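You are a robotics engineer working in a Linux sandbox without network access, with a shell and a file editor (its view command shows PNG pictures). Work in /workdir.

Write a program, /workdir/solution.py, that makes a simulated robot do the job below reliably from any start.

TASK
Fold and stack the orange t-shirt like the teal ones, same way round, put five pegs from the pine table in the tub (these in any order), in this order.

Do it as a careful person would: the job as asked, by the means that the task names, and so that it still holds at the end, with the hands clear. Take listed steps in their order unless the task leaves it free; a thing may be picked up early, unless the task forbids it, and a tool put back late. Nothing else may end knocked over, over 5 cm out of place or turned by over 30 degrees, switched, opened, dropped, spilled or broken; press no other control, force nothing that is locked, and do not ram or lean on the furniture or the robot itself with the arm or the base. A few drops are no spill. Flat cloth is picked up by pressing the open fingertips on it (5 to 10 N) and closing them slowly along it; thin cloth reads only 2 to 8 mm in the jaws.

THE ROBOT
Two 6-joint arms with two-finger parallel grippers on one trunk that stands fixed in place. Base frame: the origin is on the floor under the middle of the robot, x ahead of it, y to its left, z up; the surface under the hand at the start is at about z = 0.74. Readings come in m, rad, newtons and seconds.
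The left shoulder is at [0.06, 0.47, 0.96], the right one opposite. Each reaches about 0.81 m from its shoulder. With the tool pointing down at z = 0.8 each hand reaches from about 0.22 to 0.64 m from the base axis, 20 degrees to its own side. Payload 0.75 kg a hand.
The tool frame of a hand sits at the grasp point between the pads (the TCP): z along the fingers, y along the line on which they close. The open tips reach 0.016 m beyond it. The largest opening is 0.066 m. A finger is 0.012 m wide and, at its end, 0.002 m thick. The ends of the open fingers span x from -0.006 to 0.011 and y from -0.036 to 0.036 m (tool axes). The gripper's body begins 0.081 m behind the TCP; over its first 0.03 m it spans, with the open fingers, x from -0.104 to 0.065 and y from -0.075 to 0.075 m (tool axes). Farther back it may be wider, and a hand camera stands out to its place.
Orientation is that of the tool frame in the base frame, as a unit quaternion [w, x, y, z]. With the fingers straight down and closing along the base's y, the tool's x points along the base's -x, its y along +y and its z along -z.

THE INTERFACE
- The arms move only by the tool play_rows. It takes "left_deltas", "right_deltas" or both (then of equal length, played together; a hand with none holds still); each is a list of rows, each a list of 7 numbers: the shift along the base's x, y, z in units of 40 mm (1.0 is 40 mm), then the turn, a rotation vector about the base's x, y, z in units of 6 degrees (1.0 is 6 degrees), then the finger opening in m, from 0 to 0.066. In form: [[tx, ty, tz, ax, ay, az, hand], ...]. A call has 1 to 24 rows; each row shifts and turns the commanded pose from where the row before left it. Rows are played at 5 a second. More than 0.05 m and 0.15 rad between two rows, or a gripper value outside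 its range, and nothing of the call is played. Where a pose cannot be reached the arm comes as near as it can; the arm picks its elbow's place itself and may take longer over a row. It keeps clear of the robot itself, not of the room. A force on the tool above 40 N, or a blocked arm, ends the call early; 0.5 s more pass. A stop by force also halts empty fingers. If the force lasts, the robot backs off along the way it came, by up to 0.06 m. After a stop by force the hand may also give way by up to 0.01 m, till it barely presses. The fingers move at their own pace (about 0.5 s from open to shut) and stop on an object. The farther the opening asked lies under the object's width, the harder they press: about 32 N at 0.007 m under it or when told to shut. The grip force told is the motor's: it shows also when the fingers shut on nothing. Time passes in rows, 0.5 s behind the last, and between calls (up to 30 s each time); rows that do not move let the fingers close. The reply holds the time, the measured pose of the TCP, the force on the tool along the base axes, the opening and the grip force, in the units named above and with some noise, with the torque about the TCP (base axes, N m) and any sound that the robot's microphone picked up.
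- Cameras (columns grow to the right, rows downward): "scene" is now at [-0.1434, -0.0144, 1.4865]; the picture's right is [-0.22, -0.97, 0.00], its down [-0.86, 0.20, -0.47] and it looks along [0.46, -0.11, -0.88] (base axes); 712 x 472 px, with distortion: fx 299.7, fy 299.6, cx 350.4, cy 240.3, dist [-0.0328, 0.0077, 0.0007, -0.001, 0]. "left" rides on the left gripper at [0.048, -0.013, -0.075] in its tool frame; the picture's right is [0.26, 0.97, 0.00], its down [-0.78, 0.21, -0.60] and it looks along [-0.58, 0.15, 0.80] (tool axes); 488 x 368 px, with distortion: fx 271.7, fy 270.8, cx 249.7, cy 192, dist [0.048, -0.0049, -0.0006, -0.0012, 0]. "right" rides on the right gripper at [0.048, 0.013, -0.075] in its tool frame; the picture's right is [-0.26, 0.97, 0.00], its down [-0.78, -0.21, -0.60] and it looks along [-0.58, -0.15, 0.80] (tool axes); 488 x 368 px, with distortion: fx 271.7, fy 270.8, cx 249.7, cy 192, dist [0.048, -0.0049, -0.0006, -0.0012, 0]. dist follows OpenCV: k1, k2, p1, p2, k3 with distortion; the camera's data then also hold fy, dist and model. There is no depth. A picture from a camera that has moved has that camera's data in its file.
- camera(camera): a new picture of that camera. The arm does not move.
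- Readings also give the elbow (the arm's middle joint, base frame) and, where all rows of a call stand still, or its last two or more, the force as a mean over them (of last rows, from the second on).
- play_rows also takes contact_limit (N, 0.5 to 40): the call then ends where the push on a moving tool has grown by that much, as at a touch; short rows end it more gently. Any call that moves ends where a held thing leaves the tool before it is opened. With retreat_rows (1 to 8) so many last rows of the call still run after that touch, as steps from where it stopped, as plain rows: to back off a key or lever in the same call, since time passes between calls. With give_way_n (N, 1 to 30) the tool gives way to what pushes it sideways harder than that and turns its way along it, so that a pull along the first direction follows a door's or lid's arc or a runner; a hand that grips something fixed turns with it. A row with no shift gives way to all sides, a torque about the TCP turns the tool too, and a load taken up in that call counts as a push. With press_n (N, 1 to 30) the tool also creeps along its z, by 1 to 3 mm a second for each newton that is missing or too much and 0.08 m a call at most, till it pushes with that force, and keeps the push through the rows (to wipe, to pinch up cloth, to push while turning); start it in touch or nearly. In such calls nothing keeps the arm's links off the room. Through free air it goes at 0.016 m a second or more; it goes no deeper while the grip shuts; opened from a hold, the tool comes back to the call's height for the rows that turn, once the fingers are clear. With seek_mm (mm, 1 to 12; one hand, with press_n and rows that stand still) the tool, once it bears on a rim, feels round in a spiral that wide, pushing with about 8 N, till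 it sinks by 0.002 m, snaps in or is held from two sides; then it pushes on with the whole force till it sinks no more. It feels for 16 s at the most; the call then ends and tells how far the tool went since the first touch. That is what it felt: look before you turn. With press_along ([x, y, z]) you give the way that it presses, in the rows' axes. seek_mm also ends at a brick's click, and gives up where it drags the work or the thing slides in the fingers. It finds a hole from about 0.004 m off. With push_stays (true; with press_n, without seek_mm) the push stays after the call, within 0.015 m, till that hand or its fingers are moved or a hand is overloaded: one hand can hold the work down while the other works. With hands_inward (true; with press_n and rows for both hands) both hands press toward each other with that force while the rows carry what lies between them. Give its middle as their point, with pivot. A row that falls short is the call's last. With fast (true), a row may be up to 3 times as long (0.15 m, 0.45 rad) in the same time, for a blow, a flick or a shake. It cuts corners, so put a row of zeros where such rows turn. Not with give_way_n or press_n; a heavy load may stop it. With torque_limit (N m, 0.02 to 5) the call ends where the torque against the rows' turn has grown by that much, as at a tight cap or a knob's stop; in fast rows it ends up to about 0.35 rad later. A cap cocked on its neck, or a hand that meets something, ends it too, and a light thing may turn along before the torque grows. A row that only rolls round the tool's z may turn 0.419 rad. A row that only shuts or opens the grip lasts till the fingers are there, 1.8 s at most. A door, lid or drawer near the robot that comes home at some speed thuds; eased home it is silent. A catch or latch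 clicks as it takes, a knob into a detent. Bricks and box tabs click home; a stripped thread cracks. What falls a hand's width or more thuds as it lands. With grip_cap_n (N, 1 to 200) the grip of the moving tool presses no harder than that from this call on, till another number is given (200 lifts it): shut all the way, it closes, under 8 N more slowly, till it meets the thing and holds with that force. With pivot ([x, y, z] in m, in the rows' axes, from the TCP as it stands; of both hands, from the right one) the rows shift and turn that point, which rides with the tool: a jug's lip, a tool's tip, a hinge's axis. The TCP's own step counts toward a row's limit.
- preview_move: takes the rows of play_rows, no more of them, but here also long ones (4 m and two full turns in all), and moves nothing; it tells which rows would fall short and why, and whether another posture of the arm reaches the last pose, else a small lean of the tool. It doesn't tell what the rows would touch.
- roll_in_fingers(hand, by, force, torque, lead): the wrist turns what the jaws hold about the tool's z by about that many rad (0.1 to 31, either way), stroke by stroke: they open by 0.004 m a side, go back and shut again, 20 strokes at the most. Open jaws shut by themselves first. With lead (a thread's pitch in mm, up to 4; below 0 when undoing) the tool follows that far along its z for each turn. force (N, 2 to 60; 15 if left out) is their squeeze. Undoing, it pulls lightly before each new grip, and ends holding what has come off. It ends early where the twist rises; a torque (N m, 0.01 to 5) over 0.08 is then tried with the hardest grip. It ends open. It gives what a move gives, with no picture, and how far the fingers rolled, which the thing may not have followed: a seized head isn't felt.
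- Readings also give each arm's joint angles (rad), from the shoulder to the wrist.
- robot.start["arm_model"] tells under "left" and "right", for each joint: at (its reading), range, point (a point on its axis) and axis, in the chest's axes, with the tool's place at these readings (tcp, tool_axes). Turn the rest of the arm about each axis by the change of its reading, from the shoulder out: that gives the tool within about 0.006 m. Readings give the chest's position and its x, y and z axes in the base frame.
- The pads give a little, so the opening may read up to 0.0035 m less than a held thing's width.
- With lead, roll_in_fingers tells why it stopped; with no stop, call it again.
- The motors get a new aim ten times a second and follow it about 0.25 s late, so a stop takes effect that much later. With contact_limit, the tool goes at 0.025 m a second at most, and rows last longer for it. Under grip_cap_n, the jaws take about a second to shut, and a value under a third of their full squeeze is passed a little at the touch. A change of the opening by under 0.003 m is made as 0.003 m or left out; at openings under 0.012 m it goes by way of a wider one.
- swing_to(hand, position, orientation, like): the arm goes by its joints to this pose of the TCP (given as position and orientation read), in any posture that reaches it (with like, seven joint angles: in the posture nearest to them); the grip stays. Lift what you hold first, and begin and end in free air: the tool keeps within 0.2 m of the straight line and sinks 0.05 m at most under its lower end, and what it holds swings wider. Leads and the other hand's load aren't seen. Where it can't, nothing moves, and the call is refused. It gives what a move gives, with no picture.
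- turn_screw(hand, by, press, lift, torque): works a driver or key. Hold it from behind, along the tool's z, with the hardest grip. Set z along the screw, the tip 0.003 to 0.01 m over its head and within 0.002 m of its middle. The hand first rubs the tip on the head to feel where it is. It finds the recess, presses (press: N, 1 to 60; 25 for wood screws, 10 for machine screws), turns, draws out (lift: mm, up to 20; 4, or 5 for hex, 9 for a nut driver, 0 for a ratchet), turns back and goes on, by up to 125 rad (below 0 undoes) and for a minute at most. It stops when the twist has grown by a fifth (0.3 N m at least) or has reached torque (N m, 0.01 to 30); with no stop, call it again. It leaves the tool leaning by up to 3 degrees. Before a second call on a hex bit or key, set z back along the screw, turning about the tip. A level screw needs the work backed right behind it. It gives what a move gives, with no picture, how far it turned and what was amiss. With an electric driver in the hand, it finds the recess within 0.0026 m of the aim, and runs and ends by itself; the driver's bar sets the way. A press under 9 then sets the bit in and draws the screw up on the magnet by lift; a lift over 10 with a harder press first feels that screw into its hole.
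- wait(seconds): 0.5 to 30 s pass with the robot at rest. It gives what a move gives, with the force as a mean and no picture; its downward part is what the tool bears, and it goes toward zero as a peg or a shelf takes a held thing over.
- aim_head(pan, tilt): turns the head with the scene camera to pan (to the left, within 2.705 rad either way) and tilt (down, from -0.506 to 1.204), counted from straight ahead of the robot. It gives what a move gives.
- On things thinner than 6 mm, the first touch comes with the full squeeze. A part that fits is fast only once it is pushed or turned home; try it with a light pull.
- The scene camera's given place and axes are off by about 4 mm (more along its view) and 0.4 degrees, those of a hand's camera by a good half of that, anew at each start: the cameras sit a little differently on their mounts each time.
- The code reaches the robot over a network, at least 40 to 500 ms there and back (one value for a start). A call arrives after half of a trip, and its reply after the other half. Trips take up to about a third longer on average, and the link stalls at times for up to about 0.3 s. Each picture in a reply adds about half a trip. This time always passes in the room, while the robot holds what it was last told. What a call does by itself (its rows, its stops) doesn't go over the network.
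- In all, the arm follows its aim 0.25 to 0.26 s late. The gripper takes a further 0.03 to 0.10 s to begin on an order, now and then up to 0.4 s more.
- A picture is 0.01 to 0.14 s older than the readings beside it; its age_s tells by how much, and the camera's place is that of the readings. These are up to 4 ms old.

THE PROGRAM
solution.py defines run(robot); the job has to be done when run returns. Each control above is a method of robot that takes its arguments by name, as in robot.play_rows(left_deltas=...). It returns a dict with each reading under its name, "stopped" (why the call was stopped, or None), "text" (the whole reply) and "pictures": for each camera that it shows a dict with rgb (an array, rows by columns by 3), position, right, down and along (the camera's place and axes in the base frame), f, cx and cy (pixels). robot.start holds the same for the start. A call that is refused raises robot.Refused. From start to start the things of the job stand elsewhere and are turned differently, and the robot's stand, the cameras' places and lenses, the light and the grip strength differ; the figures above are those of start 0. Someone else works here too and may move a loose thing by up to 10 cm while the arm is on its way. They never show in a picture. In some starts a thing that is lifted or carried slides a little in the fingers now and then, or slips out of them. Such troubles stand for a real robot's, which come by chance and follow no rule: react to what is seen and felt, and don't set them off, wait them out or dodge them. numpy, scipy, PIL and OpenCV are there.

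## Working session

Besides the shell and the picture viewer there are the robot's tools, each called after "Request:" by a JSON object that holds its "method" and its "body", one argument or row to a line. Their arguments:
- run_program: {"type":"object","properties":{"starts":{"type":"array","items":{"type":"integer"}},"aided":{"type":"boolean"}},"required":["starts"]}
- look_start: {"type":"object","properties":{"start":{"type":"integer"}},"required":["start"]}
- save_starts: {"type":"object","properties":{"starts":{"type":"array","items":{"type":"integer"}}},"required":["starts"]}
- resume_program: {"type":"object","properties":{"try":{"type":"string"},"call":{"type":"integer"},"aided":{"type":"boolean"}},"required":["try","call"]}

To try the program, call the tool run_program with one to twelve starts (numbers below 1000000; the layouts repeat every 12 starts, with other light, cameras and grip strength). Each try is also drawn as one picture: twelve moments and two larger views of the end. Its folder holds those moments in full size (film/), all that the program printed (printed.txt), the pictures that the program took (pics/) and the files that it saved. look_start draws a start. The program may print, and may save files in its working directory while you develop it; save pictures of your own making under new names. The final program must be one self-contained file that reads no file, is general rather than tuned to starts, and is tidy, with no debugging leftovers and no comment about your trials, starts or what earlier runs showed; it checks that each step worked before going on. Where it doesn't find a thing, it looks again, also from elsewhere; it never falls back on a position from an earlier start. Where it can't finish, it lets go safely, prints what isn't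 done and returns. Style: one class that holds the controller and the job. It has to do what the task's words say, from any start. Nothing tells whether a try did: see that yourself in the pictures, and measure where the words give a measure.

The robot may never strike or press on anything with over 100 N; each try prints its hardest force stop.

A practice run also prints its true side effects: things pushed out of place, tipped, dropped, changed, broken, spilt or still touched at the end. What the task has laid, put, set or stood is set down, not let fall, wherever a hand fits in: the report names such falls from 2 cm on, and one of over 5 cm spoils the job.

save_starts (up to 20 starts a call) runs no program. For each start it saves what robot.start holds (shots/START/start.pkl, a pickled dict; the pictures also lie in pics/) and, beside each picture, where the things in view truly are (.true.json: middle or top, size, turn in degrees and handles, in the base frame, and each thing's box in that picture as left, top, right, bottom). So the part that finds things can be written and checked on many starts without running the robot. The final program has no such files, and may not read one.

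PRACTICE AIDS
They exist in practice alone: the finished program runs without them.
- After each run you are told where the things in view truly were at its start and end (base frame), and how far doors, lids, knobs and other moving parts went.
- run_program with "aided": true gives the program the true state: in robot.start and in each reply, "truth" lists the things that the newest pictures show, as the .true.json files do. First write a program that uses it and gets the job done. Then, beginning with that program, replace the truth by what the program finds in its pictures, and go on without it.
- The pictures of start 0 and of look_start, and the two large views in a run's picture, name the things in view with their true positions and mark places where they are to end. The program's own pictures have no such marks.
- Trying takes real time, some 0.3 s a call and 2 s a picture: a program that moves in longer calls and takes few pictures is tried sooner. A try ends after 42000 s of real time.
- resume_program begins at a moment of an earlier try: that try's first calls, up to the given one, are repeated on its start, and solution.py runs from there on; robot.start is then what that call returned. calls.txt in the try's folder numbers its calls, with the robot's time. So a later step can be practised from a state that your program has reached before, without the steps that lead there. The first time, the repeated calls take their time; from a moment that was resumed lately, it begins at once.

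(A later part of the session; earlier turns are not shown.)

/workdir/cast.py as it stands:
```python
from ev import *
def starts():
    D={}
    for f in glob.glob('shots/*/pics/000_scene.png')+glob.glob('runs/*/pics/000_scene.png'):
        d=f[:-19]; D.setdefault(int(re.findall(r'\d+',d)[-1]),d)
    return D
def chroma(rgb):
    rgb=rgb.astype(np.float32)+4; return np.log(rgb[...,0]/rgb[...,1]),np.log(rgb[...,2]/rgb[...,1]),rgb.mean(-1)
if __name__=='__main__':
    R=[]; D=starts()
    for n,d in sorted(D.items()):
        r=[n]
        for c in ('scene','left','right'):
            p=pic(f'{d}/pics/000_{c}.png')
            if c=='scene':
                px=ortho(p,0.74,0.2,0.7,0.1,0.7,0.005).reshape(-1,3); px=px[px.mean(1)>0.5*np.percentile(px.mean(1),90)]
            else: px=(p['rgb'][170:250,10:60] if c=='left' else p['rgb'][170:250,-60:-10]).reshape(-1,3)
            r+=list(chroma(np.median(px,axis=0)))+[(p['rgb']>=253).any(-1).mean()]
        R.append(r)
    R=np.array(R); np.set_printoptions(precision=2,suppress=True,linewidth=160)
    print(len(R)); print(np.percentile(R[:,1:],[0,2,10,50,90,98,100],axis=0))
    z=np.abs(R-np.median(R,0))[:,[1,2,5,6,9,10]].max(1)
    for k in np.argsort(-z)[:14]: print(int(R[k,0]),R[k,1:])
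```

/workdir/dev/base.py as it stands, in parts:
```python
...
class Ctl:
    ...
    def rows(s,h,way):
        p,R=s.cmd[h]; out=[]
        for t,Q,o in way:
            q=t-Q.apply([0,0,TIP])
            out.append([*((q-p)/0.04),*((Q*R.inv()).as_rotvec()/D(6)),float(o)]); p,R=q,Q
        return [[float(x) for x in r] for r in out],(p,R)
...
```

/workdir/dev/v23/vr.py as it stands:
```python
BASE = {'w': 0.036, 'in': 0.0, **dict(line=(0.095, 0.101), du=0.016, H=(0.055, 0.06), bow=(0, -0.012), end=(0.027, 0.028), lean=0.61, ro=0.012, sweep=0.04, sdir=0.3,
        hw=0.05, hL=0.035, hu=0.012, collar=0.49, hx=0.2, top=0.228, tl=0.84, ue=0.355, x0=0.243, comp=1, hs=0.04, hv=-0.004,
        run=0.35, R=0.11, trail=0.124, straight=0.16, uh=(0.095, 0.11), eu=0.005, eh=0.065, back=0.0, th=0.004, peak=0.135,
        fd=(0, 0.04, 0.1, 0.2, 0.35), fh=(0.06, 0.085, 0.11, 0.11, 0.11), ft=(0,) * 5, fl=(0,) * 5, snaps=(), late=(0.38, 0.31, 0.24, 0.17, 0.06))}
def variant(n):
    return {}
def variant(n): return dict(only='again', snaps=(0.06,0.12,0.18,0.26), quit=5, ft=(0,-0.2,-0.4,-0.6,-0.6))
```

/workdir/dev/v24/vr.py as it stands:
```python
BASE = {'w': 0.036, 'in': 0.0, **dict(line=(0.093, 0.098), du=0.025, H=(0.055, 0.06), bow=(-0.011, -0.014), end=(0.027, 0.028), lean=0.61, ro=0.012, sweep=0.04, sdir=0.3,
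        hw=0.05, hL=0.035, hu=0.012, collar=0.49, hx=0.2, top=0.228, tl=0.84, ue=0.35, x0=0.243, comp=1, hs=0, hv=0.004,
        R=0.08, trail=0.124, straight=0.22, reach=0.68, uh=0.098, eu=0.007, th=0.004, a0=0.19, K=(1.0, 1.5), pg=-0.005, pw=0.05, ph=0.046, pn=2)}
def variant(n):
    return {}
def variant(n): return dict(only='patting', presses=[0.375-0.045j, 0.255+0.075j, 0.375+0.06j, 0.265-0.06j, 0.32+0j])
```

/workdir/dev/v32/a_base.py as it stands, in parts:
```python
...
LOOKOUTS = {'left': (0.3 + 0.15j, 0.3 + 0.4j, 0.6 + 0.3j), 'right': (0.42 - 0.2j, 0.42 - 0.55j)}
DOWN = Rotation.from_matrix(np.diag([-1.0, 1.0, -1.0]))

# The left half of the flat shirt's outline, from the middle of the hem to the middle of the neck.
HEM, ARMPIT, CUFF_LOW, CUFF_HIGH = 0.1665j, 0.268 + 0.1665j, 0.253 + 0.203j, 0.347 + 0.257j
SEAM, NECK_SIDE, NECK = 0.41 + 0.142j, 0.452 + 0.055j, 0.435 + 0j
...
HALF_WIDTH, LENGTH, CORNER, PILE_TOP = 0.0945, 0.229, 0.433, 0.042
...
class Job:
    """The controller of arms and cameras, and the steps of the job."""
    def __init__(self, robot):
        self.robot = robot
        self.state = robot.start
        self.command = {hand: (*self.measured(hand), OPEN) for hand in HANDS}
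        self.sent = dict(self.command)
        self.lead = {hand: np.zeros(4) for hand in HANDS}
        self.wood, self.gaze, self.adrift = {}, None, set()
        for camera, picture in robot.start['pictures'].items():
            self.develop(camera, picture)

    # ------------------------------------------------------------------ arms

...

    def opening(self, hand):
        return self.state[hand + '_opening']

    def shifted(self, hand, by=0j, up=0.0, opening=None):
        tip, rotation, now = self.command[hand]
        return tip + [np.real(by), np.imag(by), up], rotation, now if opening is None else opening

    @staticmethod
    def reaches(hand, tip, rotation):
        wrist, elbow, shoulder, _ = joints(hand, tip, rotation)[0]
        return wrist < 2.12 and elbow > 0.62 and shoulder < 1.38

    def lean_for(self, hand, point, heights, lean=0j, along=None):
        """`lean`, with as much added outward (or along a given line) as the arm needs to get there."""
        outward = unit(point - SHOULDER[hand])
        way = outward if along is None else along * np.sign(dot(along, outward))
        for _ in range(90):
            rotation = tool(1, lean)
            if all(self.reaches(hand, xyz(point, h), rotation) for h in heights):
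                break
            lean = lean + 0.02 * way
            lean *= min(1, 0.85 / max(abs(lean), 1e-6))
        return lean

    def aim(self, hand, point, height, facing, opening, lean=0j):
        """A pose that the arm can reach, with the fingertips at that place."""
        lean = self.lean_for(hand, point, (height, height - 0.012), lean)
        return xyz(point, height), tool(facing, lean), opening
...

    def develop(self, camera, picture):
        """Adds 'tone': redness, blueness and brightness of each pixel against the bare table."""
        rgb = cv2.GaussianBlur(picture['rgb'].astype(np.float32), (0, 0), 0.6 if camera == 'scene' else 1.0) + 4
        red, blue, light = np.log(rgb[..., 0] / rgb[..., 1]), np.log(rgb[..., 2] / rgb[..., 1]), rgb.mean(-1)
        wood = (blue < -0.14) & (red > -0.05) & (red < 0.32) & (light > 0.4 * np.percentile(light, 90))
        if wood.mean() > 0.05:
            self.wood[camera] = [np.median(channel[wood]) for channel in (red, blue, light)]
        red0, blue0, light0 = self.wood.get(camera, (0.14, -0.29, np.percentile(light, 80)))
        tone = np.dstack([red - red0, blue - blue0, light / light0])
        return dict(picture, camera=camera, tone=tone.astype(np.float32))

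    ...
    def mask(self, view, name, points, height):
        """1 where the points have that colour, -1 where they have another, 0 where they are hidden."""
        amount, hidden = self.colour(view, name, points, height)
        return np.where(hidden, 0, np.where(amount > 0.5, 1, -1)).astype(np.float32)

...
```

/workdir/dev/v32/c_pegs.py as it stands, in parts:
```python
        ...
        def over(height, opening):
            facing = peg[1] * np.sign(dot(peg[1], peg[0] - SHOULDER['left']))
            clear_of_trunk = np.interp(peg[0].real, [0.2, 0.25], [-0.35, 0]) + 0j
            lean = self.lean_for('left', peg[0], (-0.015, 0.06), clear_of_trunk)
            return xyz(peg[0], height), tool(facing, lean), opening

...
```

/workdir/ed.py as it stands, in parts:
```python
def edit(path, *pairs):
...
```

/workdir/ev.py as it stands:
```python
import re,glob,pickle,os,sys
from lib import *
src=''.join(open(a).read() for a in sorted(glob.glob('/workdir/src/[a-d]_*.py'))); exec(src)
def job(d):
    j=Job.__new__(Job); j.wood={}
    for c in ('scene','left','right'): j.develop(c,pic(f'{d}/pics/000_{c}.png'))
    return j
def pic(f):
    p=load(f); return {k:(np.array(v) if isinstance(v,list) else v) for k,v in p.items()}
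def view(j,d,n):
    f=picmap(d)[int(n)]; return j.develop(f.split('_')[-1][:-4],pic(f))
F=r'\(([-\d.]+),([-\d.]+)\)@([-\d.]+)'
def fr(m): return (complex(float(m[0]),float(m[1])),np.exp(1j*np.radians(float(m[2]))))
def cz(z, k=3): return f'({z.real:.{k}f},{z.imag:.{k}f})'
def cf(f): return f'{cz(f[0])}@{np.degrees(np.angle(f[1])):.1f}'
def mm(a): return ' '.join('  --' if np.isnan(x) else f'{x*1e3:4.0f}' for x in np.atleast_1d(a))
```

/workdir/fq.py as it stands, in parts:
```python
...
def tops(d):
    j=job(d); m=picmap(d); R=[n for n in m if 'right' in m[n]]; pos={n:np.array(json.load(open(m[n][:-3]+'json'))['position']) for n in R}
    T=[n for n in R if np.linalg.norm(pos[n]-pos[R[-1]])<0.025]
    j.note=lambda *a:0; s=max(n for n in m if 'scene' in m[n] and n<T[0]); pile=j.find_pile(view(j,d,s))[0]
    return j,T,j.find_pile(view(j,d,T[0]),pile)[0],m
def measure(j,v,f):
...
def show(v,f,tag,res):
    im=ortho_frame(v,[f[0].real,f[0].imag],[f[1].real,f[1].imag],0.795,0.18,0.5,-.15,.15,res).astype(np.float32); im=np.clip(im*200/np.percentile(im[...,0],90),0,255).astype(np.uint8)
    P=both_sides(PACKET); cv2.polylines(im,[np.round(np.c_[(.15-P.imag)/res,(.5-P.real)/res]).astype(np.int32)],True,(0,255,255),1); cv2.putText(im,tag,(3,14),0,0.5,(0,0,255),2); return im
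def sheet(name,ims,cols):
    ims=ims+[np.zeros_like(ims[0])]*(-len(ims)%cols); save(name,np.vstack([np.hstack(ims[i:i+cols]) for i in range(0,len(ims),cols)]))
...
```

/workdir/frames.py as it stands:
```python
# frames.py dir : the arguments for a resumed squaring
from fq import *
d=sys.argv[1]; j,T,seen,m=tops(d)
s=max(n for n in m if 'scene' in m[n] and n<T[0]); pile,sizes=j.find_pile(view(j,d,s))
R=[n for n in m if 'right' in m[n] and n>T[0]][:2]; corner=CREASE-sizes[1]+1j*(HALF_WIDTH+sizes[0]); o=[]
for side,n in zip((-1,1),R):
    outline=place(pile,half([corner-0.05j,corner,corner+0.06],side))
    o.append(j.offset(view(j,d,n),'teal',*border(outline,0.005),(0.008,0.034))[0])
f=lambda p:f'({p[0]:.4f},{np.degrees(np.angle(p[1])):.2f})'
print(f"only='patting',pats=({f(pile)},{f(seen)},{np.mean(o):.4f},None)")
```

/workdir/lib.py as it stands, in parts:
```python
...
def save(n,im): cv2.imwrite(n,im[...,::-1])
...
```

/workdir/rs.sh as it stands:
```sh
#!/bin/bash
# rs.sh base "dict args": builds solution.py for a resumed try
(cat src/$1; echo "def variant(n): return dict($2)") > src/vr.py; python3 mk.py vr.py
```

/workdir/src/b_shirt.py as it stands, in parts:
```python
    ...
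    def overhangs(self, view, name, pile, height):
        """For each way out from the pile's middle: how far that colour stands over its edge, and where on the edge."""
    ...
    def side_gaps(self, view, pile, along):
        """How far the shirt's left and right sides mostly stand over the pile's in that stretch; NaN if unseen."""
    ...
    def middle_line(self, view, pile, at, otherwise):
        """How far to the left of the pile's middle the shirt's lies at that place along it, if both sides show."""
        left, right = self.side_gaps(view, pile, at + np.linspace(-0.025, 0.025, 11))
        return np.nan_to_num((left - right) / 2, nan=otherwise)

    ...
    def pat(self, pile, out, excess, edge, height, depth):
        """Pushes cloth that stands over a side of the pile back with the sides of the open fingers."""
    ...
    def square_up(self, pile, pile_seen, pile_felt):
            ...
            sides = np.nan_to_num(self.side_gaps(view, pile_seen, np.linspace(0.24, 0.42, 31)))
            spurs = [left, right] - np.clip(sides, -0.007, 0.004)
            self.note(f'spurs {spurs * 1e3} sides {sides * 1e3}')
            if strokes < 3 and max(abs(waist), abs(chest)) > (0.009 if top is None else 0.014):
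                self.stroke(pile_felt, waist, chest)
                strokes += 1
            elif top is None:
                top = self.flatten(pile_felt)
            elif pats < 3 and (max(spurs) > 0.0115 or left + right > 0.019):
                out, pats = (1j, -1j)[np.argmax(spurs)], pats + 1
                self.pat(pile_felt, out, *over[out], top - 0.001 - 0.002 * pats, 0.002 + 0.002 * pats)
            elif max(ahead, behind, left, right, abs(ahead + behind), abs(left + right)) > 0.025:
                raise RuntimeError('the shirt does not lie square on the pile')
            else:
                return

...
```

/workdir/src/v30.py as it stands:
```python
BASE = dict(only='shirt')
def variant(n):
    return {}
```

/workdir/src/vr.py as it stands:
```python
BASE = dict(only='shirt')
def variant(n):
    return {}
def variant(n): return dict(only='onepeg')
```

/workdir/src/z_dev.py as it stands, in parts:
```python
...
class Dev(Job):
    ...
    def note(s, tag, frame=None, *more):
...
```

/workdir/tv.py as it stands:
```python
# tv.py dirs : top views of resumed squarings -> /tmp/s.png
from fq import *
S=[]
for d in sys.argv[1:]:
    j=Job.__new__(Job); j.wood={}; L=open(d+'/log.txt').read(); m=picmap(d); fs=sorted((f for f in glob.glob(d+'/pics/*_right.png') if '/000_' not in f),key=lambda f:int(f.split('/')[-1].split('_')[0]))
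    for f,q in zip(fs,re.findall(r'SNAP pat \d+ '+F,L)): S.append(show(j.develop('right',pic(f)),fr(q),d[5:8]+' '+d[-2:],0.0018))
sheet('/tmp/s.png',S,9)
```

Request:
{"method": "save_starts", "body": {
  "starts": [320,321,322,323,324,325,326,327,328,329,330,331,332,333,334,335,336,337,338,339]
}}

```text
shots/320: start.pkl, pics/000_scene.true.json, pics/000_right.true.json, pics/000_left.true.json
shots/321: start.pkl, pics/000_scene.true.json, pics/000_right.true.json, pics/000_left.true.json
shots/322: start.pkl, pics/000_scene.true.json, pics/000_right.true.json, pics/000_left.true.json
shots/323: start.pkl, pics/000_scene.true.json, pics/000_right.true.json, pics/000_left.true.json
shots/324: start.pkl, pics/000_scene.true.json, pics/000_right.true.json, pics/000_left.true.json
shots/325: start.pkl, pics/000_scene.true.json, pics/000_right.true.json, pics/000_left.true.json
shots/326: start.pkl, pics/000_scene.true.json, pics/000_right.true.json, pics/000_left.true.json
shots/327: start.pkl, pics/000_scene.true.json, pics/000_right.true.json, pics/000_left.true.json
shots/328: start.pkl, pics/000_scene.true.json, pics/000_right.true.json, pics/000_left.true.json
shots/329: start.pkl, pics/000_scene.true.json, pics/000_right.true.json, pics/000_left.true.json
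shots/330: start.pkl, pics/000_scene.true.json, pics/000_right.true.json, pics/000_left.true.json
shots/331: start.pkl, pics/000_scene.true.json, pics/000_right.true.json, pics/000_left.true.json
shots/332: start.pkl, pics/000_scene.true.json, pics/000_right.true.json, pics/000_left.true.json
shots/333: start.pkl, pics/000_scene.true.json, pics/000_right.true.json, pics/000_left.true.json
shots/334: start.pkl, pics/000_scene.true.json, pics/000_right.true.json, pics/000_left.true.json
shots/335: start.pkl, pics/000_scene.true.json, pics/000_right.true.json, pics/000_left.true.json
shots/336: start.pkl, pics/000_scene.true.json, pics/000_right.true.json, pics/000_left.true.json
shots/337: start.pkl, pics/000_scene.true.json, pics/000_right.true.json, pics/000_left.true.json
shots/338: start.pkl, pics/000_scene.true.json, pics/000_right.true.json, pics/000_left.true.json
shots/339: start.pkl, pics/000_scene.true.json, pics/000_right.true.json, pics/000_left.true.json
```

Request:
{"method": "save_starts", "body": {
  "starts": [340,341,342,343,344,345,346,347,348,349,350,351,352,353,354,355,356,357,358,359]
}}

```text
shots/340: start.pkl, pics/000_scene.true.json, pics/000_right.true.json, pics/000_left.true.json
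shots/341: start.pkl, pics/000_scene.true.json, pics/000_right.true.json, pics/000_left.true.json
shots/342: start.pkl, pics/000_scene.true.json, pics/000_right.true.json, pics/000_left.true.json
shots/343: start.pkl, pics/000_scene.true.json, pics/000_right.true.json, pics/000_left.true.json
shots/344: start.pkl, pics/000_scene.true.json, pics/000_right.true.json, pics/000_left.true.json
shots/345: start.pkl, pics/000_scene.true.json, pics/000_right.true.json, pics/000_left.true.json
shots/346: start.pkl, pics/000_scene.true.json, pics/000_right.true.json, pics/000_left.true.json
shots/347: start.pkl, pics/000_scene.true.json, pics/000_right.true.json, pics/000_left.true.json
shots/348: start.pkl, pics/000_scene.true.json, pics/000_right.true.json, pics/000_left.true.json
shots/349: start.pkl, pics/000_scene.true.json, pics/000_right.true.json, pics/000_left.true.json
shots/350: start.pkl, pics/000_scene.true.json, pics/000_right.true.json, pics/000_left.true.json
shots/351: start.pkl, pics/000_scene.true.json, pics/000_right.true.json, pics/000_left.true.json
shots/352: start.pkl, pics/000_scene.true.json, pics/000_right.true.json, pics/000_left.true.json
shots/353: start.pkl, pics/000_scene.true.json, pics/000_right.true.json, pics/000_left.true.json
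shots/354: start.pkl, pics/000_scene.true.json, pics/000_right.true.json, pics/000_left.true.json
shots/355: start.pkl, pics/000_scene.true.json, pics/000_right.true.json, pics/000_left.true.json
shots/356: start.pkl, pics/000_scene.true.json, pics/000_right.true.json, pics/000_left.true.json
shots/357: start.pkl, pics/000_scene.true.json, pics/000_right.true.json, pics/000_left.true.json
shots/358: start.pkl, pics/000_scene.true.json, pics/000_right.true.json, pics/000_left.true.json
shots/359: start.pkl, pics/000_scene.true.json, pics/000_right.true.json, pics/000_left.true.json
```

Request:
{"method": "save_starts", "body": {
  "starts": [360,361,362,363,364,365,366,367,368,369,370,371,372,373,374,375,376,377,378,379]
}}

```text
shots/360: start.pkl, pics/000_scene.true.json, pics/000_right.true.json, pics/000_left.true.json
shots/361: start.pkl, pics/000_scene.true.json, pics/000_right.true.json, pics/000_left.true.json
shots/362: start.pkl, pics/000_scene.true.json, pics/000_right.true.json, pics/000_left.true.json
shots/363: start.pkl, pics/000_scene.true.json, pics/000_right.true.json, pics/000_left.true.json
shots/364: start.pkl, pics/000_scene.true.json, pics/000_right.true.json, pics/000_left.true.json
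shots/365: start.pkl, pics/000_scene.true.json, pics/000_right.true.json, pics/000_left.true.json
shots/366: start.pkl, pics/000_scene.true.json, pics/000_right.true.json, pics/000_left.true.json
shots/367: start.pkl, pics/000_scene.true.json, pics/000_right.true.json, pics/000_left.true.json
shots/368: start.pkl, pics/000_scene.true.json, pics/000_right.true.json, pics/000_left.true.json
shots/369: start.pkl, pics/000_scene.true.json, pics/000_right.true.json, pics/000_left.true.json
shots/370: start.pkl, pics/000_scene.true.json, pics/000_right.true.json, pics/000_left.true.json
shots/371: start.pkl, pics/000_scene.true.json, pics/000_right.true.json, pics/000_left.true.json
shots/372: start.pkl, pics/000_scene.true.json, pics/000_right.true.json, pics/000_left.true.json
shots/373: start.pkl, pics/000_scene.true.json, pics/000_right.true.json, pics/000_left.true.json
shots/374: start.pkl, pics/000_scene.true.json, pics/000_right.true.json, pics/000_left.true.json
shots/375: start.pkl, pics/000_scene.true.json, pics/000_right.true.json, pics/000_left.true.json
shots/376: start.pkl, pics/000_scene.true.json, pics/000_right.true.json, pics/000_left.true.json
shots/377: start.pkl, pics/000_scene.true.json, pics/000_right.true.json, pics/000_left.true.json
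shots/378: start.pkl, pics/000_scene.true.json, pics/000_right.true.json, pics/000_left.true.json
shots/379: start.pkl, pics/000_scene.true.json, pics/000_right.true.json, pics/000_left.true.json
```

```bash
cd /workdir; python3 cast.py | head -13; cat > odd.py <<'E'
# odd.py : the most unusual start pictures -> /tmp/x.png
from cast import *
D=starts(); rows=[]
for c in ('scene','left','right'):
    N=sorted(D); Fs=[]
    for n in N:
        im=cv2.imread(f'{D[n]}/pics/000_{c}.png').astype(np.float32); g=im.mean(-1); b=lambda s:cv2.GaussianBlur(g,(0,0),s)
        r,bl,_=chroma(cv2.GaussianBlur(im,(0,0),2)[...,::-1]); m=np.percentile(g,90)
        Fs.append([m,np.median(np.abs(g-b(1)))/m,np.percentile(np.abs(b(.8)-b(1.6)),99.5)/np.percentile(np.abs(b(3)-b(6)),99.5),np.std(bl[g>0.5*m])])
    Fs=np.array(Fs); print(c,np.round(np.percentile(Fs,[0,5,50,95,100],axis=0).T,3).tolist()); ims=[]
    for k,f,t in ((0,np.argmin,'dark'),(0,np.argmax,'bright'),(1,np.argmax,'grain'),(2,np.argmin,'blur'),(3,np.argmin,'pale'),(3,np.argmax,'vivid')):
        n=N[f(Fs[:,k])]; im=cv2.resize(cv2.imread(f'{D[n]}/pics/000_{c}.png'),(260,190),interpolation=cv2.INTER_AREA); cv2.putText(im,f'{n} {t}',(3,14),0,0.5,(0,255,255),1); ims.append(im)
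    rows.append(np.hstack(ims))
cv2.imwrite('/tmp/x.png',np.vstack(rows))
E
python3 odd.py
```

```text
314
[[  0.02  -0.39  87.     0.    -0.13  -0.74  16.33   0.    -0.1   -0.18  11.67   0.  ]
 [  0.06  -0.35 111.01   0.    -0.08  -0.15  18.     0.    -0.07  -0.14  18.67   0.  ]
 [  0.09  -0.32 121.     0.    -0.04  -0.11  22.     0.     0.    -0.11  21.     0.  ]
 [  0.13  -0.28 141.83   0.     0.    -0.03  33.67   0.     0.05  -0.04  26.33   0.  ]
 [  0.17  -0.24 163.23   0.02   0.07   0.04  43.33   0.     0.15   0.04  32.67   0.  ]
 [  0.19  -0.21 177.83   0.1    0.11   0.08  49.49   0.03   0.2    0.07  36.83   0.02]
 [  0.22  -0.18 207.33   0.22   1.05   0.1   59.33   0.16   0.26   0.12  40.     0.07]]
800012 [  0.16  -0.27 102.67   0.     1.05  -0.74  30.33   0.07   0.     0.04  24.33   0.  ]
326 [  0.16  -0.31 132.     0.     0.04  -0.04  23.     0.     0.26  -0.16  28.33   0.  ]
810002 [  0.17  -0.32 124.33   0.     0.06  -0.09  33.67   0.     0.25  -0.13  26.33   0.  ]
700012 [  0.12  -0.24 148.33   0.     0.04   0.    24.33   0.     0.22  -0.04  30.     0.  ]
800006 [  0.19  -0.35 170.     0.     0.11  -0.15  34.67   0.     0.22  -0.18  24.67   0.  ]
scene [[119.333, 155.883, 189.167, 230.683, 247.667], [0.002, 0.002, 0.004, 0.007, 0.009], [0.6, 0.641, 0.732, 0.811, 0.855], [0.132, 0.144, 0.164, 0.177, 0.182]]
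left [[104.0, 129.55, 162.167, 205.017, 254.0], [0.002, 0.003, 0.004, 0.008, 0.01], [0.455, 0.533, 0.687, 0.823, 0.865], [0.103, 0.12, 0.142, 0.158, 0.164]]
right [[83.333, 116.883, 145.833, 181.017, 205.333], [0.002, 0.003, 0.006, 0.01, 0.013], [0.421, 0.494, 0.646, 0.793, 0.855], [0.051, 0.098, 0.138, 0.164, 0.179]]
```

View /tmp/x.png

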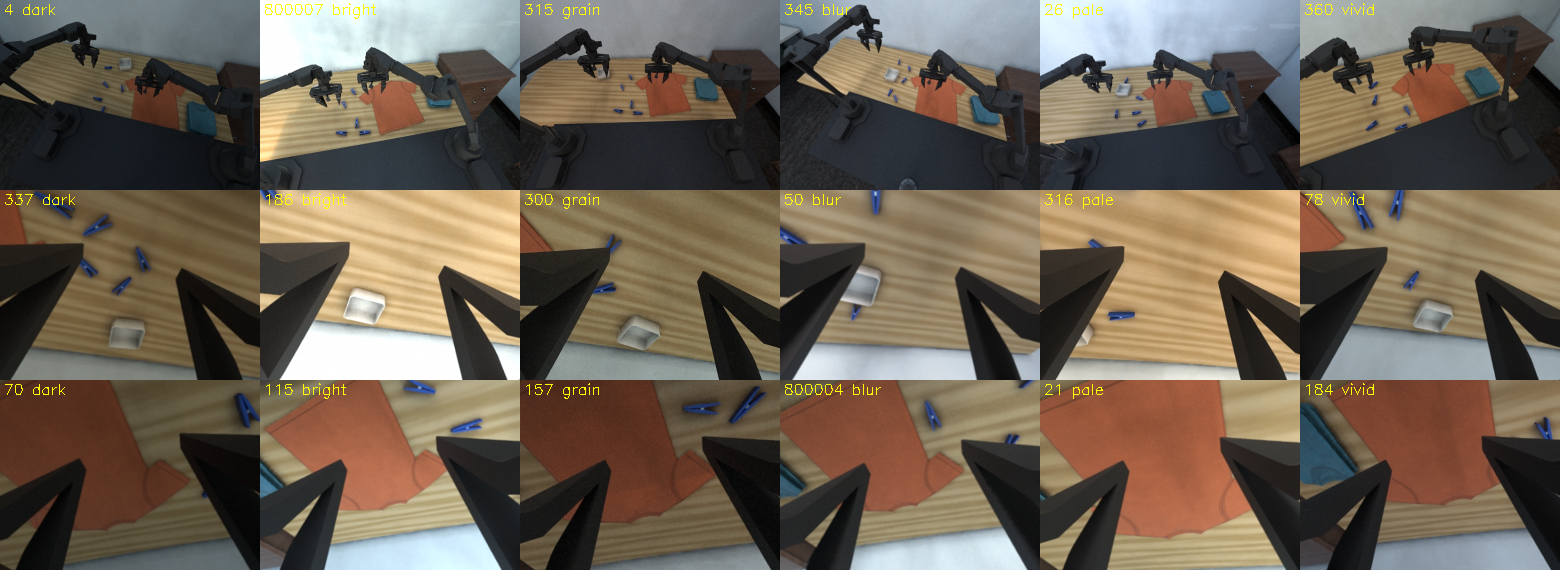

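```bash
cd /workdir && python3 - <<'E'
from ed import edit
edit('src/a_base.py',
"        for camera, picture in robot.start['pictures'].items():\n            self.develop(camera, picture)\n",
"        for camera, picture in robot.start['pictures'].items():\n            self.gains[camera] = self.balance(picture)\n            self.develop(camera, picture)\n",
"self.wood, self.gaze, self.adrift = {}, None, set()","self.gains, self.wood, self.gaze, self.adrift = {}, {}, None, set()",
"    def develop(self",
'''    @staticmethod
    def balance(picture):
        """Gains that undo a camera's colour cast: whatever that is, the pine is the yellowest thing in view."""
        rgb = cv2.blur(picture['rgb'].astype(np.float32), (5, 5))[::3, ::3].reshape(-1, 3) + 4
        rgb = rgb[rgb[:, 1] > 0.4 * np.percentile(rgb[:, 1], 95)]
        hues = np.log(rgb / rgb[:, 1:2])
        tint = hues @ [1, 0, 2]
        wood = np.median(hues[tint <= np.percentile(tint, 12)], axis=0)
        for _ in range(3):
            wood = np.median(hues[np.abs(hues - wood).max(axis=1) < 0.13], axis=0)
        return np.exp(PINE - wood).astype(np.float32)

    def develop(self''',
"        rgb = cv2.GaussianBlur(picture['rgb'].astype(np.float32), (0, 0), 0.6 if camera == 'scene' else 1.0) + 4\n",
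"        rgb = cv2.GaussianBlur(picture['rgb'] * self.gains[camera], (0, 0), 0.6 if camera == 'scene' else 1.0) + 4\n",
"(0.14, -0.29, np.percentile(light, 80))","(PINE[0], PINE[2], np.percentile(light, 80))",
"DOWN = Rotation.from_matrix(np.diag([-1.0, 1.0, -1.0]))\n",
"DOWN = Rotation.from_matrix(np.diag([-1.0, 1.0, -1.0]))\n# The table's colour in white light: the logarithms of its red, green and blue over its green.\nPINE = np.array([0.14, 0.0, -0.29])\n")
edit('ev.py',"    for c in ('scene','left','right'): j.develop(c,pic(f'{d}/pics/000_{c}.png'))","    j.gains={}\n    for c in ('scene','left','right'): p=pic(f'{d}/pics/000_{c}.png'); j.gains[c]=j.balance(p); j.develop(c,p)")
E
sed -i "s/j.wood={}; L=/j.wood={}; j.gains={'right':np.ones(3,np.float32)}; L=/" tv.py
cat > bal.py <<'E'
from cast import *
D=starts(); np.set_printoptions(precision=3,suppress=True,linewidth=160); rng=np.random.default_rng(0)
for c in ('scene','left','right'):
    R=[]
    for n,d in sorted(D.items()):
        p=pic(f'{d}/pics/000_{c}.png'); j=Job.__new__(Job); j.wood={}; j.gains={c:np.ones(3,np.float32)}; j.develop(c,p)
        old=j.wood.get(c,[np.nan]*2)[:2]; w=(PINE-np.log(j.balance(p)))[::2]
        g=np.array([[1,0,-.7],[-.7,0,.8],[-.6,0,-.6],[.6,0,.6]][n%4]); q=np.clip(p['rgb']*np.exp(g)/np.exp(g).mean(),0,255).astype(np.uint8)
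        w2=(PINE-np.log(j.balance(dict(rgb=q)))-g)[::2]
        R.append([n,*old,*(w-old),*(w2-w)])
    R=np.array(R); print(c,'old | new-old | cast error'); print(np.nanpercentile(R[:,1:],[0,1,50,99,100],axis=0)); print(R[np.isnan(R[:,1]),0], R[np.argsort(-np.nan_to_num(np.abs(R[:,3:]).max(1)))[:3]])
E
python3 bal.py
```

```text
scene old | new-old | cast error
[[ 0.022 -0.389 -0.002 -0.006 -0.474 -0.267]
 [ 0.045 -0.361 -0.002 -0.003 -0.392 -0.257]
 [ 0.129 -0.286 -0.001 -0.001 -0.033  0.015]
 [ 0.195 -0.203  0.     0.001  0.044  0.094]
 [ 0.212 -0.193  0.     0.002  0.141  0.137]]
[] [[ 340.       0.164   -0.3     -0.      -0.001   -0.474    0.039]
 [ 128.       0.138   -0.296   -0.      -0.001   -0.427    0.04 ]
 [1004.       0.131   -0.261   -0.      -0.001   -0.408    0.04 ]]
left old | new-old | cast error
[[ 0.015 -0.388 -0.001 -0.002 -0.561 -0.316]
 [ 0.052 -0.377 -0.001 -0.001 -0.41  -0.219]
 [ 0.127 -0.282 -0.    -0.    -0.017  0.014]
 [ 0.205 -0.213  0.     0.001  0.038  0.063]
 [ 0.238 -0.206  0.001  0.001  0.053  0.132]]
[800012.] [[132.      0.171  -0.276  -0.     -0.     -0.466   0.04 ]
 [ 48.      0.171  -0.313  -0.     -0.001  -0.436   0.042]
 [316.      0.195  -0.349  -0.     -0.     -0.41    0.044]]
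right old | new-old | cast error
[[ 0.038 -0.411 -0.002 -0.002 -0.448 -0.25 ]
 [ 0.06  -0.363 -0.002 -0.002 -0.385 -0.21 ]
 [ 0.127 -0.283 -0.001 -0.    -0.017  0.014]
 [ 0.222 -0.199  0.     0.001  0.036  0.061]
 [ 0.261 -0.197  0.     0.002  0.044  0.065]]
[] [[128.      0.168  -0.299  -0.001  -0.     -0.448   0.04 ]
 [ 96.      0.145  -0.294  -0.     -0.     -0.411   0.039]
 [  4.      0.168  -0.332  -0.001  -0.001  -0.405   0.044]]
```

```bash
cd /workdir && python3 - <<'E'
from ev import *
d='runs/070_start800012'; j=job(d); print(j.gains); ims=[]
for f in ('000','057','094'):
    v=j.develop('left',pic(f'{d}/pics/{f}_left.png')); print(np.round(j.wood['left'],2))
    j.sample=lambda view,p,h: tuple(view['tone'][...,k] for k in range(3))
    im=np.clip(v['rgb']*j.gains['left']*1.3,0,255).astype(np.uint8); o=im.copy()
    for name,col in (('orange',(255,0,0)),('blue',(0,0,255)),('white',(255,255,255))):
        o[j.mask(v,name,0,0)>0]=col
    o[j.mask(v,'orange',0,0)==0]=(0,90,0); ims.append(np.vstack([im,o]))
save('/tmp/x.png',cv2.resize(np.hstack(ims),None,fx=.7,fy=.7,interpolation=cv2.INTER_AREA))
E
```

```text
{'scene': array([0.9848135, 1.       , 0.9844006], dtype=float32), 'left': array([0.44084868, 1.        , 1.6292717 ], dtype=float32), 'right': array([1.0423802, 1.       , 0.9478803], dtype=float32)}
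[ 0.16 -0.33 83.61]
[ 0.18 -0.34 74.04]
[ 0.1  -0.32 98.4 ]
```

View /tmp/x.png

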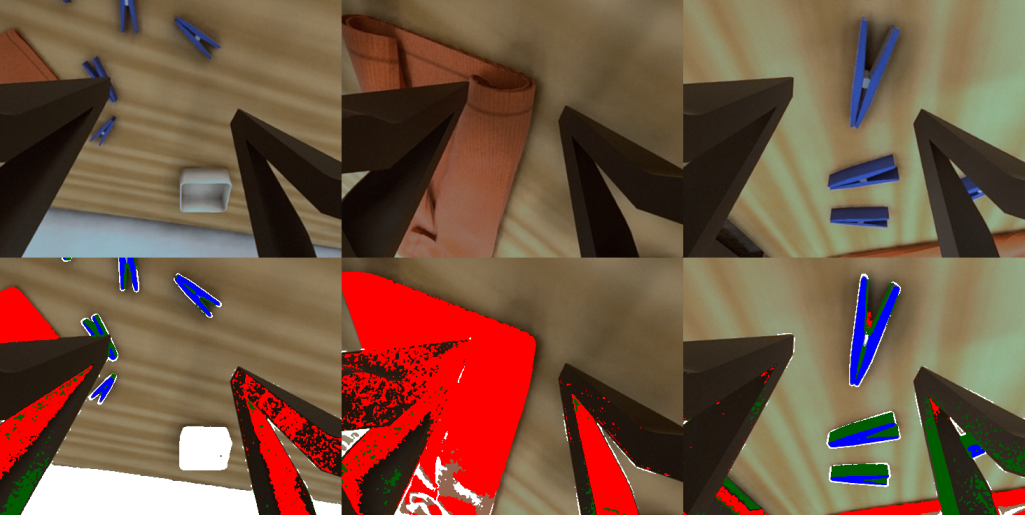

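View /tmp/s.png

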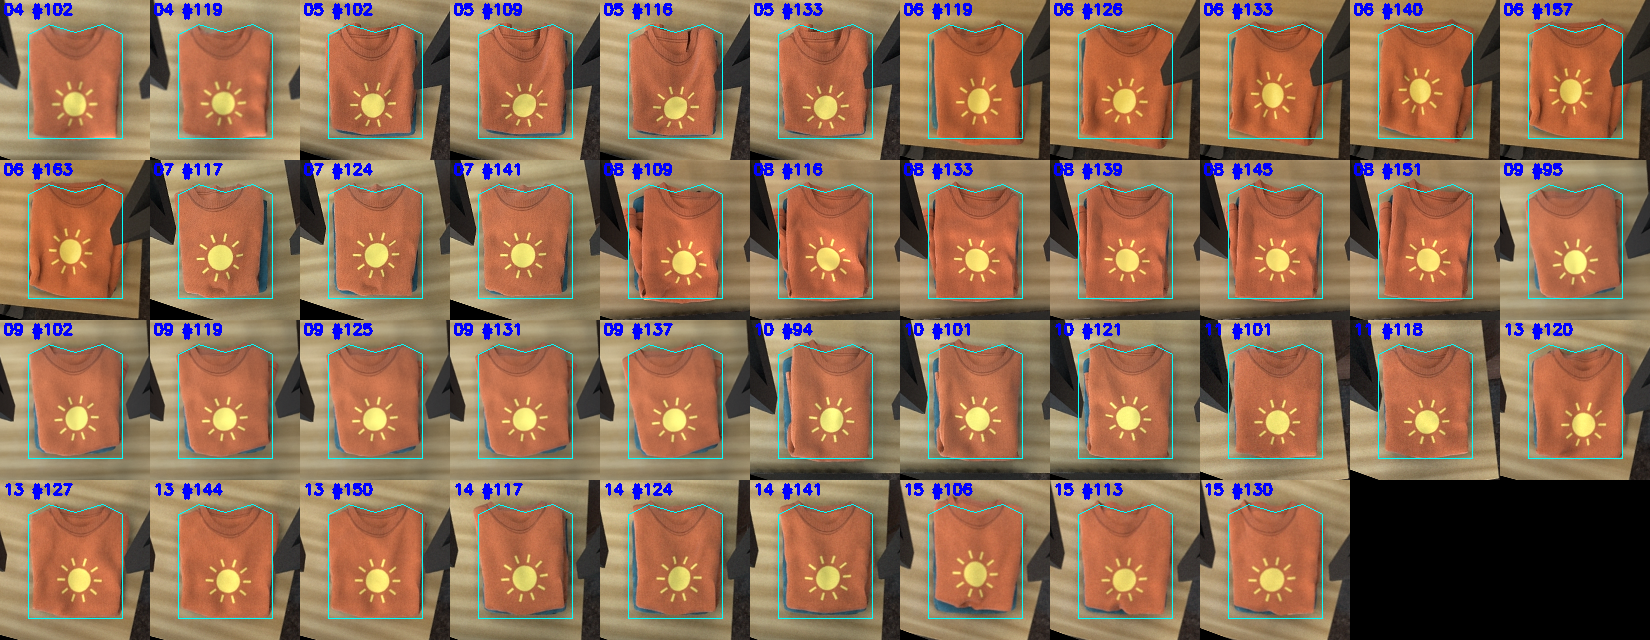

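```bash
cd /workdir && python3 - <<'E'
from ed import edit
edit('src/a_base.py',
"[::3, ::3].reshape(-1, 3) + 4\n","[::3, ::3].reshape(-1, 3) + TOE\n",
"rgb[:, 1] > 0.4 * np","rgb[:, 1] > 0.45 * np",
"        rgb = cv2.GaussianBlur(picture['rgb'] * self.gains[camera], (0, 0), 0.6 if camera == 'scene' else 1.0) + 4\n",
"        rgb = np.maximum((picture['rgb'].astype(np.float32) + TOE) * self.gains[camera] - TOE, 0)\n        rgb = cv2.GaussianBlur(rgb, (0, 0), 0.6 if camera == 'scene' else 1.0) + 4\n",
"PINE = np.array([0.14, 0.0, -0.29])\n","PINE = np.array([0.12, 0.0, -0.265])\n# With so much added to its values, a colour cast scales the dark and the bright parts of a picture alike.\nTOE = 14\n")
E
cat > m12.py <<'E'
from ev import *
d='runs/070_start800012'; j=job(d); print(j.gains); ims=[]
for f in ('000','057','094'):
    v=j.develop('left',pic(f'{d}/pics/{f}_left.png')); print(np.round(j.wood['left'],2))
    j.sample=lambda view,p,h: tuple(view['tone'][...,k] for k in range(3))
    im=np.clip(((v['rgb']+14.)*j.gains['left']-14)*1.3,0,255).astype(np.uint8); o=im.copy()
    for name,col in (('orange',(255,0,0)),('blue',(0,0,255)),('white',(255,255,255))):
        o[j.mask(v,name,0,0)>0]=col
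    o[j.mask(v,'orange',0,0)==0]=(0,90,0); ims.append(o)
save('/tmp/x.png',cv2.resize(np.hstack(ims),None,fx=.7,fy=.7,interpolation=cv2.INTER_AREA))
E
python3 m12.py; cat > pp.py <<'E'
from fq import *
for d in sys.argv[1:]:
    j,T,f,m=tops(d); print(d)
    for n in T[1:]:
        v=view(j,d,n); o=[e for e,_ in j.overhangs(v,'orange',f,PILE_TOP+0.014).values()]; t=[e for e,_ in j.overhangs(v,'teal',f,PILE_TOP-0.008).values()]; r=measure(j,v,f)
        print(f' #{n} over a,b,l,r',mm(o),'| sides',mm(j.side_gaps(v,f,np.linspace(.24,.42,31))),'| waist,chest,collar',mm([j.middle_line(v,f,.265,np.nan),j.middle_line(v,f,.39,np.nan),r[12]]),'| L W fill rot',mm(r[:4]),'stick r,l',mm(r[10:12]))
E
python3 pp.py runs/070_start8000{05,06,08,09,13}
```

```text
{'scene': array([0.9776733 , 1.        , 0.98224056], dtype=float32), 'left': array([0.46187302, 1.        , 1.4890699 ], dtype=float32), 'right': array([1.0296932, 1.       , 0.9512407], dtype=float32)}
[ 0.13 -0.3  83.35]
[ 0.14 -0.29 73.78]
[ 9.000e-02 -3.100e-01  9.728e+01]
runs/070_start800005
 #102 over a,b,l,r    2  -11    4  -13 | sides   -1  -20 | waist,chest,collar    8    9   13 | L W fill rot  223  182   90    1 stick r,l    3    5
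 #109 over a,b,l,r    2  -13   -0  -11 | sides   -4  -16 | waist,chest,collar    6    6    5 | L W fill rot  220  180   90    0 stick r,l    4    4
 #116 over a,b,l,r   -0   -9   -6   -9 | sides   -8  -13 | waist,chest,collar    2    3   -3 | L W fill rot  221  176   90    0 stick r,l    3    2
 #133 over a,b,l,r   -0   -7   -0   -7 | sides   -9  -11 | waist,chest,collar    1    4    9 | L W fill rot  223  182   89    0 stick r,l    2    8
runs/070_start800006
 #119 over a,b,l,r    6   11  -14   11 | sides  -15    9 | waist,chest,collar  -12   --    3 | L W fill rot  248  188   90    1 stick r,l    5    2
 #126 over a,b,l,r    2   17   -6   15 | sides  -11    5 | waist,chest,collar   -5   --   -3 | L W fill rot  250  196   86   -2 stick r,l    9    2
 #133 over a,b,l,r    4   11   -2   17 | sides  -10    3 | waist,chest,collar   -1   --   -9 | L W fill rot  246  199   86   -4 stick r,l   11    2
 #140 over a,b,l,r    8    5   -0   13 | sides   -4    1 | waist,chest,collar    3   --   -1 | L W fill rot  244  201   86   -3 stick r,l   10    2
 #157 over a,b,l,r   10    1   -0   13 | sides   -5    1 | waist,chest,collar    2   --   -1 | L W fill rot  241  201   87   -4 stick r,l   10    2
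 #163 over a,b,l,r    8    1   -0    9 | sides   -5   -1 | waist,chest,collar    2   --   -1 | L W fill rot  241  196   88   -4 stick r,l    8    2
runs/070_start800008
 #109 over a,b,l,r    2    7   12   -3 | sides  -13   -5 | waist,chest,collar   -6  -15  -23 | L W fill rot  240  200   81    0 stick r,l    4   20
 #116 over a,b,l,r    2    3   12   -9 | sides   -5   -9 | waist,chest,collar   -3    1   -9 | L W fill rot  237  194   83    0 stick r,l    0   18
 #133 over a,b,l,r    4    3   14   -9 | sides   -3   -9 | waist,chest,collar   -2    9   -5 | L W fill rot  237  194   85    0 stick r,l    0   16
 #139 over a,b,l,r    6    3   12   -9 | sides   -5   -9 | waist,chest,collar   -1    7   -7 | L W fill rot  239  194   84    0 stick r,l    1   17
 #145 over a,b,l,r    8    3    8   -3 | sides   -5   -8 | waist,chest,collar   -1    4  -13 | L W fill rot  240  193   85   -2 stick r,l    1   13
 #151 over a,b,l,r   10    5   -0    3 | sides   -6   -3 | waist,chest,collar   -1   -2  -19 | L W fill rot  241  190   86   -5 stick r,l    1   10
runs/070_start800009
 #95 over a,b,l,r   -2   -1    4   -1 | sides   -7   -9 | waist,chest,collar   -8    4   25 | L W fill rot  222  193   84    6 stick r,l   19    4
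 #102 over a,b,l,r   -0   -7   -6    9 | sides  -15   -6 | waist,chest,collar   -8   -6    7 | L W fill rot  222  193   83    1 stick r,l   17    7
 #119 over a,b,l,r    2   -7    2    9 | sides  -12   -7 | waist,chest,collar   -8   -3   17 | L W fill rot  223  201   81    4 stick r,l   23    9
 #125 over a,b,l,r    2   -7    2    9 | sides  -12   -7 | waist,chest,collar   -8   -2   17 | L W fill rot  223  200   81    4 stick r,l   22    9
 #131 over a,b,l,r    2   -7    4    5 | sides  -11   -7 | waist,chest,collar   -8    0   19 | L W fill rot  224  199   81    4 stick r,l   21    9
 #137 over a,b,l,r    4   -5   10    1 | sides   -8   -9 | waist,chest,collar   -9    6   25 | L W fill rot  223  199   81    7 stick r,l   22    8
runs/070_start800013
 #120 over a,b,l,r   -8   -1  -12   15 | sides  -14    5 | waist,chest,collar  -10  -13  -11 | L W fill rot  223  193   89    0 stick r,l    6    3
 #127 over a,b,l,r   -2   -5   -6   11 | sides   -8   -1 | waist,chest,collar   -4   -9   -7 | L W fill rot  223  196   90   -1 stick r,l    5    4
 #144 over a,b,l,r   -2   -3   -2   11 | sides   -6   -1 | waist,chest,collar   -2   -7   -5 | L W fill rot  224  199   90   -1 stick r,l    6    5
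 #150 over a,b,l,r   -2   -3   -0    5 | sides   -4   -2 | waist,chest,collar   -2   -1    1 | L W fill rot  226  196   90    0 stick r,l    6    5
```

View /tmp/x.png

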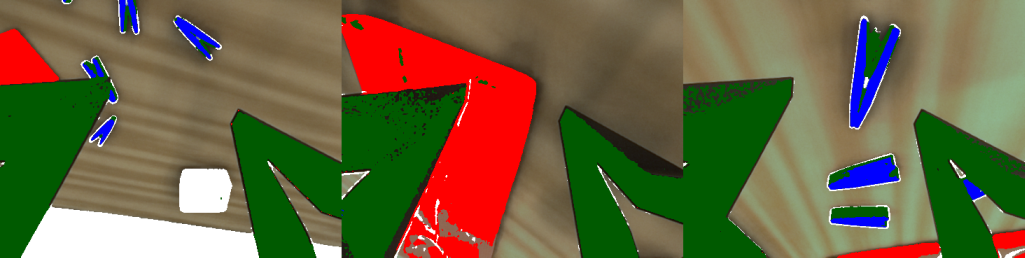

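```bash
cd /workdir && python3 - <<'E'
from ed import edit
edit('src/b_shirt.py',
("            elif pats < 3 and (max(spurs)","            elif max(ahead"),
'''            elif pats < self.V.get('npat', 3) and (max(spurs) > 0.0115 or left + right > 0.019):
                out, pats = (1j, -1j)[np.argmax(spurs)], pats + 1
                if pats in self.V.get('opp', (1,)):
                    gap = np.nan_to_num(self.side_gaps(view, pile_seen, np.linspace(0.37, 0.42, 11))[np.argmin(spurs)])
                    self.note(f'opposite gap {gap:.3f}')
                    self.pat(pile_felt, -out, max(gap, 0), 0.395 - out * HALF_WIDTH, top + self.V.get('dh', 0),
                             max(spurs) - gap + self.V.get('dd', 0))
                else:
                    self.pat(pile_felt, out, *over[out], top - 0.001 - 0.002 * pats, 0.003)
''')
E
cat > tv.py <<'E'
# tv.py dirs : top views of resumed squarings -> /tmp/s.png
from fq import *
S=[]
for d in sys.argv[1:]:
    fs=sorted(glob.glob(d+'/pics/*_right.png'),key=lambda f:int(f.split('/')[-1].split('_')[0]))
    j=Job.__new__(Job); j.note=lambda *a:0; j.wood={}; j.gains={'right':j.balance(pic(fs[0]))}; L=open(d+'/log.txt').read(); print(d)
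    for f,q,t,te in zip(fs[1:],re.findall(r'SNAP pat \d+ '+F,L),re.findall(r'SHIRT pat own (\S+ \S+).*neck (\S+ top \S+)',L),re.findall(r'TEAL (\S+)',L)):
        v=j.develop('right',pic(f)); S.append(show(v,fr(q),d[5:8]+' '+d[-2:],0.0018)); r=measure(j,v,fr(q))
        print(mm(r[:4]),'|',mm(r[6:8]),'|',mm(r[10:12]),'|',mm(r[12]),*t,te)
print('   L    W fill  rot | over r l | stick r l | collar')
sheet('/tmp/s.png',S,9)
E
for s in 070_start800009 070_start800008 070_start800006 061_start700016 061_start700015 061_start700014; do python3 frames.py runs/$s > /tmp/f_${s: -6}; done
bash rs.sh v30.py "$(cat /tmp/f_800009),opp=(1,2),npat=2"
```

```text
(no output)
```

Request:
{"method": "resume_program", "body": {
  "try": "070_start800009",
  "call": 102,
  "aided": true
}}

```text
start 800009: the program crashed; ended at 175 s after 5 calls; force stops 0; side effects: none; picture: runs/077_start800009/film.png
truly, at the start (base frame, m): orange t-shirt middle [0.43, -0.168, 0.742], its own corners (two of the hem, then the upper outer ends) [[0.209, -0.348, 0.742], [0.189, -0.016, 0.742], [0.529, 0.091, 0.743], [0.561, -0.412, 0.743]], the middle of its top edge [0.632, -0.155, 0.742], 100% lying open; peg middle [0.568, 0.142, 0.748], turned 24.0 degrees; peg tub top [0.571, 0.384, 0.744], turned 38.0 degrees; peg middle [0.341, 0.242, 0.748], turned -97.0 degrees; peg middle [0.289, 0.104, 0.748], turned -61.0 degrees; peg middle [0.696, 0.166, 0.748], turned 57.0 degrees; peg middle [0.254, 0.244, 0.748], turned 159.0 degrees; tub middle [0.571, 0.384, 0.762], turned 38.0 degrees
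truly, at the end (base frame, m): orange t-shirt middle [0.368, -0.527, 0.797], its own corners (two of the hem, then the upper outer ends) [[0.443, -0.494, 0.787], [0.433, -0.614, 0.789], [0.424, -0.484, 0.803], [0.423, -0.563, 0.797]], the middle of its top edge [0.479, -0.525, 0.782], 26% lying open; peg middle [0.568, 0.142, 0.748], turned 24.0 degrees; peg tub top [0.571, 0.384, 0.744], turned 38.0 degrees; peg middle [0.341, 0.242, 0.748], turned -97.0 degrees; peg middle [0.289, 0.104, 0.748], turned -61.0 degrees; peg middle [0.696, 0.166, 0.748], turned 57.0 degrees; peg middle [0.254, 0.244, 0.748], turned 159.0 degrees; folded teal t-shirt middle [0.367, -0.521, 0.771], turned -92.0 degrees; folded teal t-shirt middle [0.367, -0.523, 0.75], turned -96.0 degrees; tub middle [0.571, 0.384, 0.762], turned 38.0 degrees
Traceback (most recent call last):
  File "solution.py", line 1337, in run
    try: getattr(job, job.V.get('only', 'run'))()
         ~~~~~~~~~~~~~~~~~~~~~~~~~~~~~~~~~~~~~~^^
  File "solution.py", line 1277, in patting
    s.adrift = set(HANDS); s.survey(); s.note('end', pile)
                           ~~~~~~~~^^
  File "solution.py", line 497, in survey
    return self.photo('scene')
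           ~~~~~~~~~~^^^^^^^^^
  File "solution.py", line 365, in photo
    return self.develop(camera, self.robot.camera(camera=camera)['pictures'][camera])
           ~~~~~~~~~~~~^^^^^^^^^^^^^^^^^^^^^^^^^^^^^^^^^^^^^^^^^^^^^^^^^^^^^^^^^^^^^^
  File "solution.py", line 354, in develop
    rgb = np.maximum((picture['rgb'].astype(np.float32) + TOE) * self.gains[camera] - TOE, 0)
                                                                 ~~~~~~~~~~^^^^^^^^
KeyError: 'scene'
```

```bash
cd /workdir && bash rs.sh v30.py "$(cat /tmp/f_800008),opp=(1,2),npat=2"
```

```text
(no output)
```

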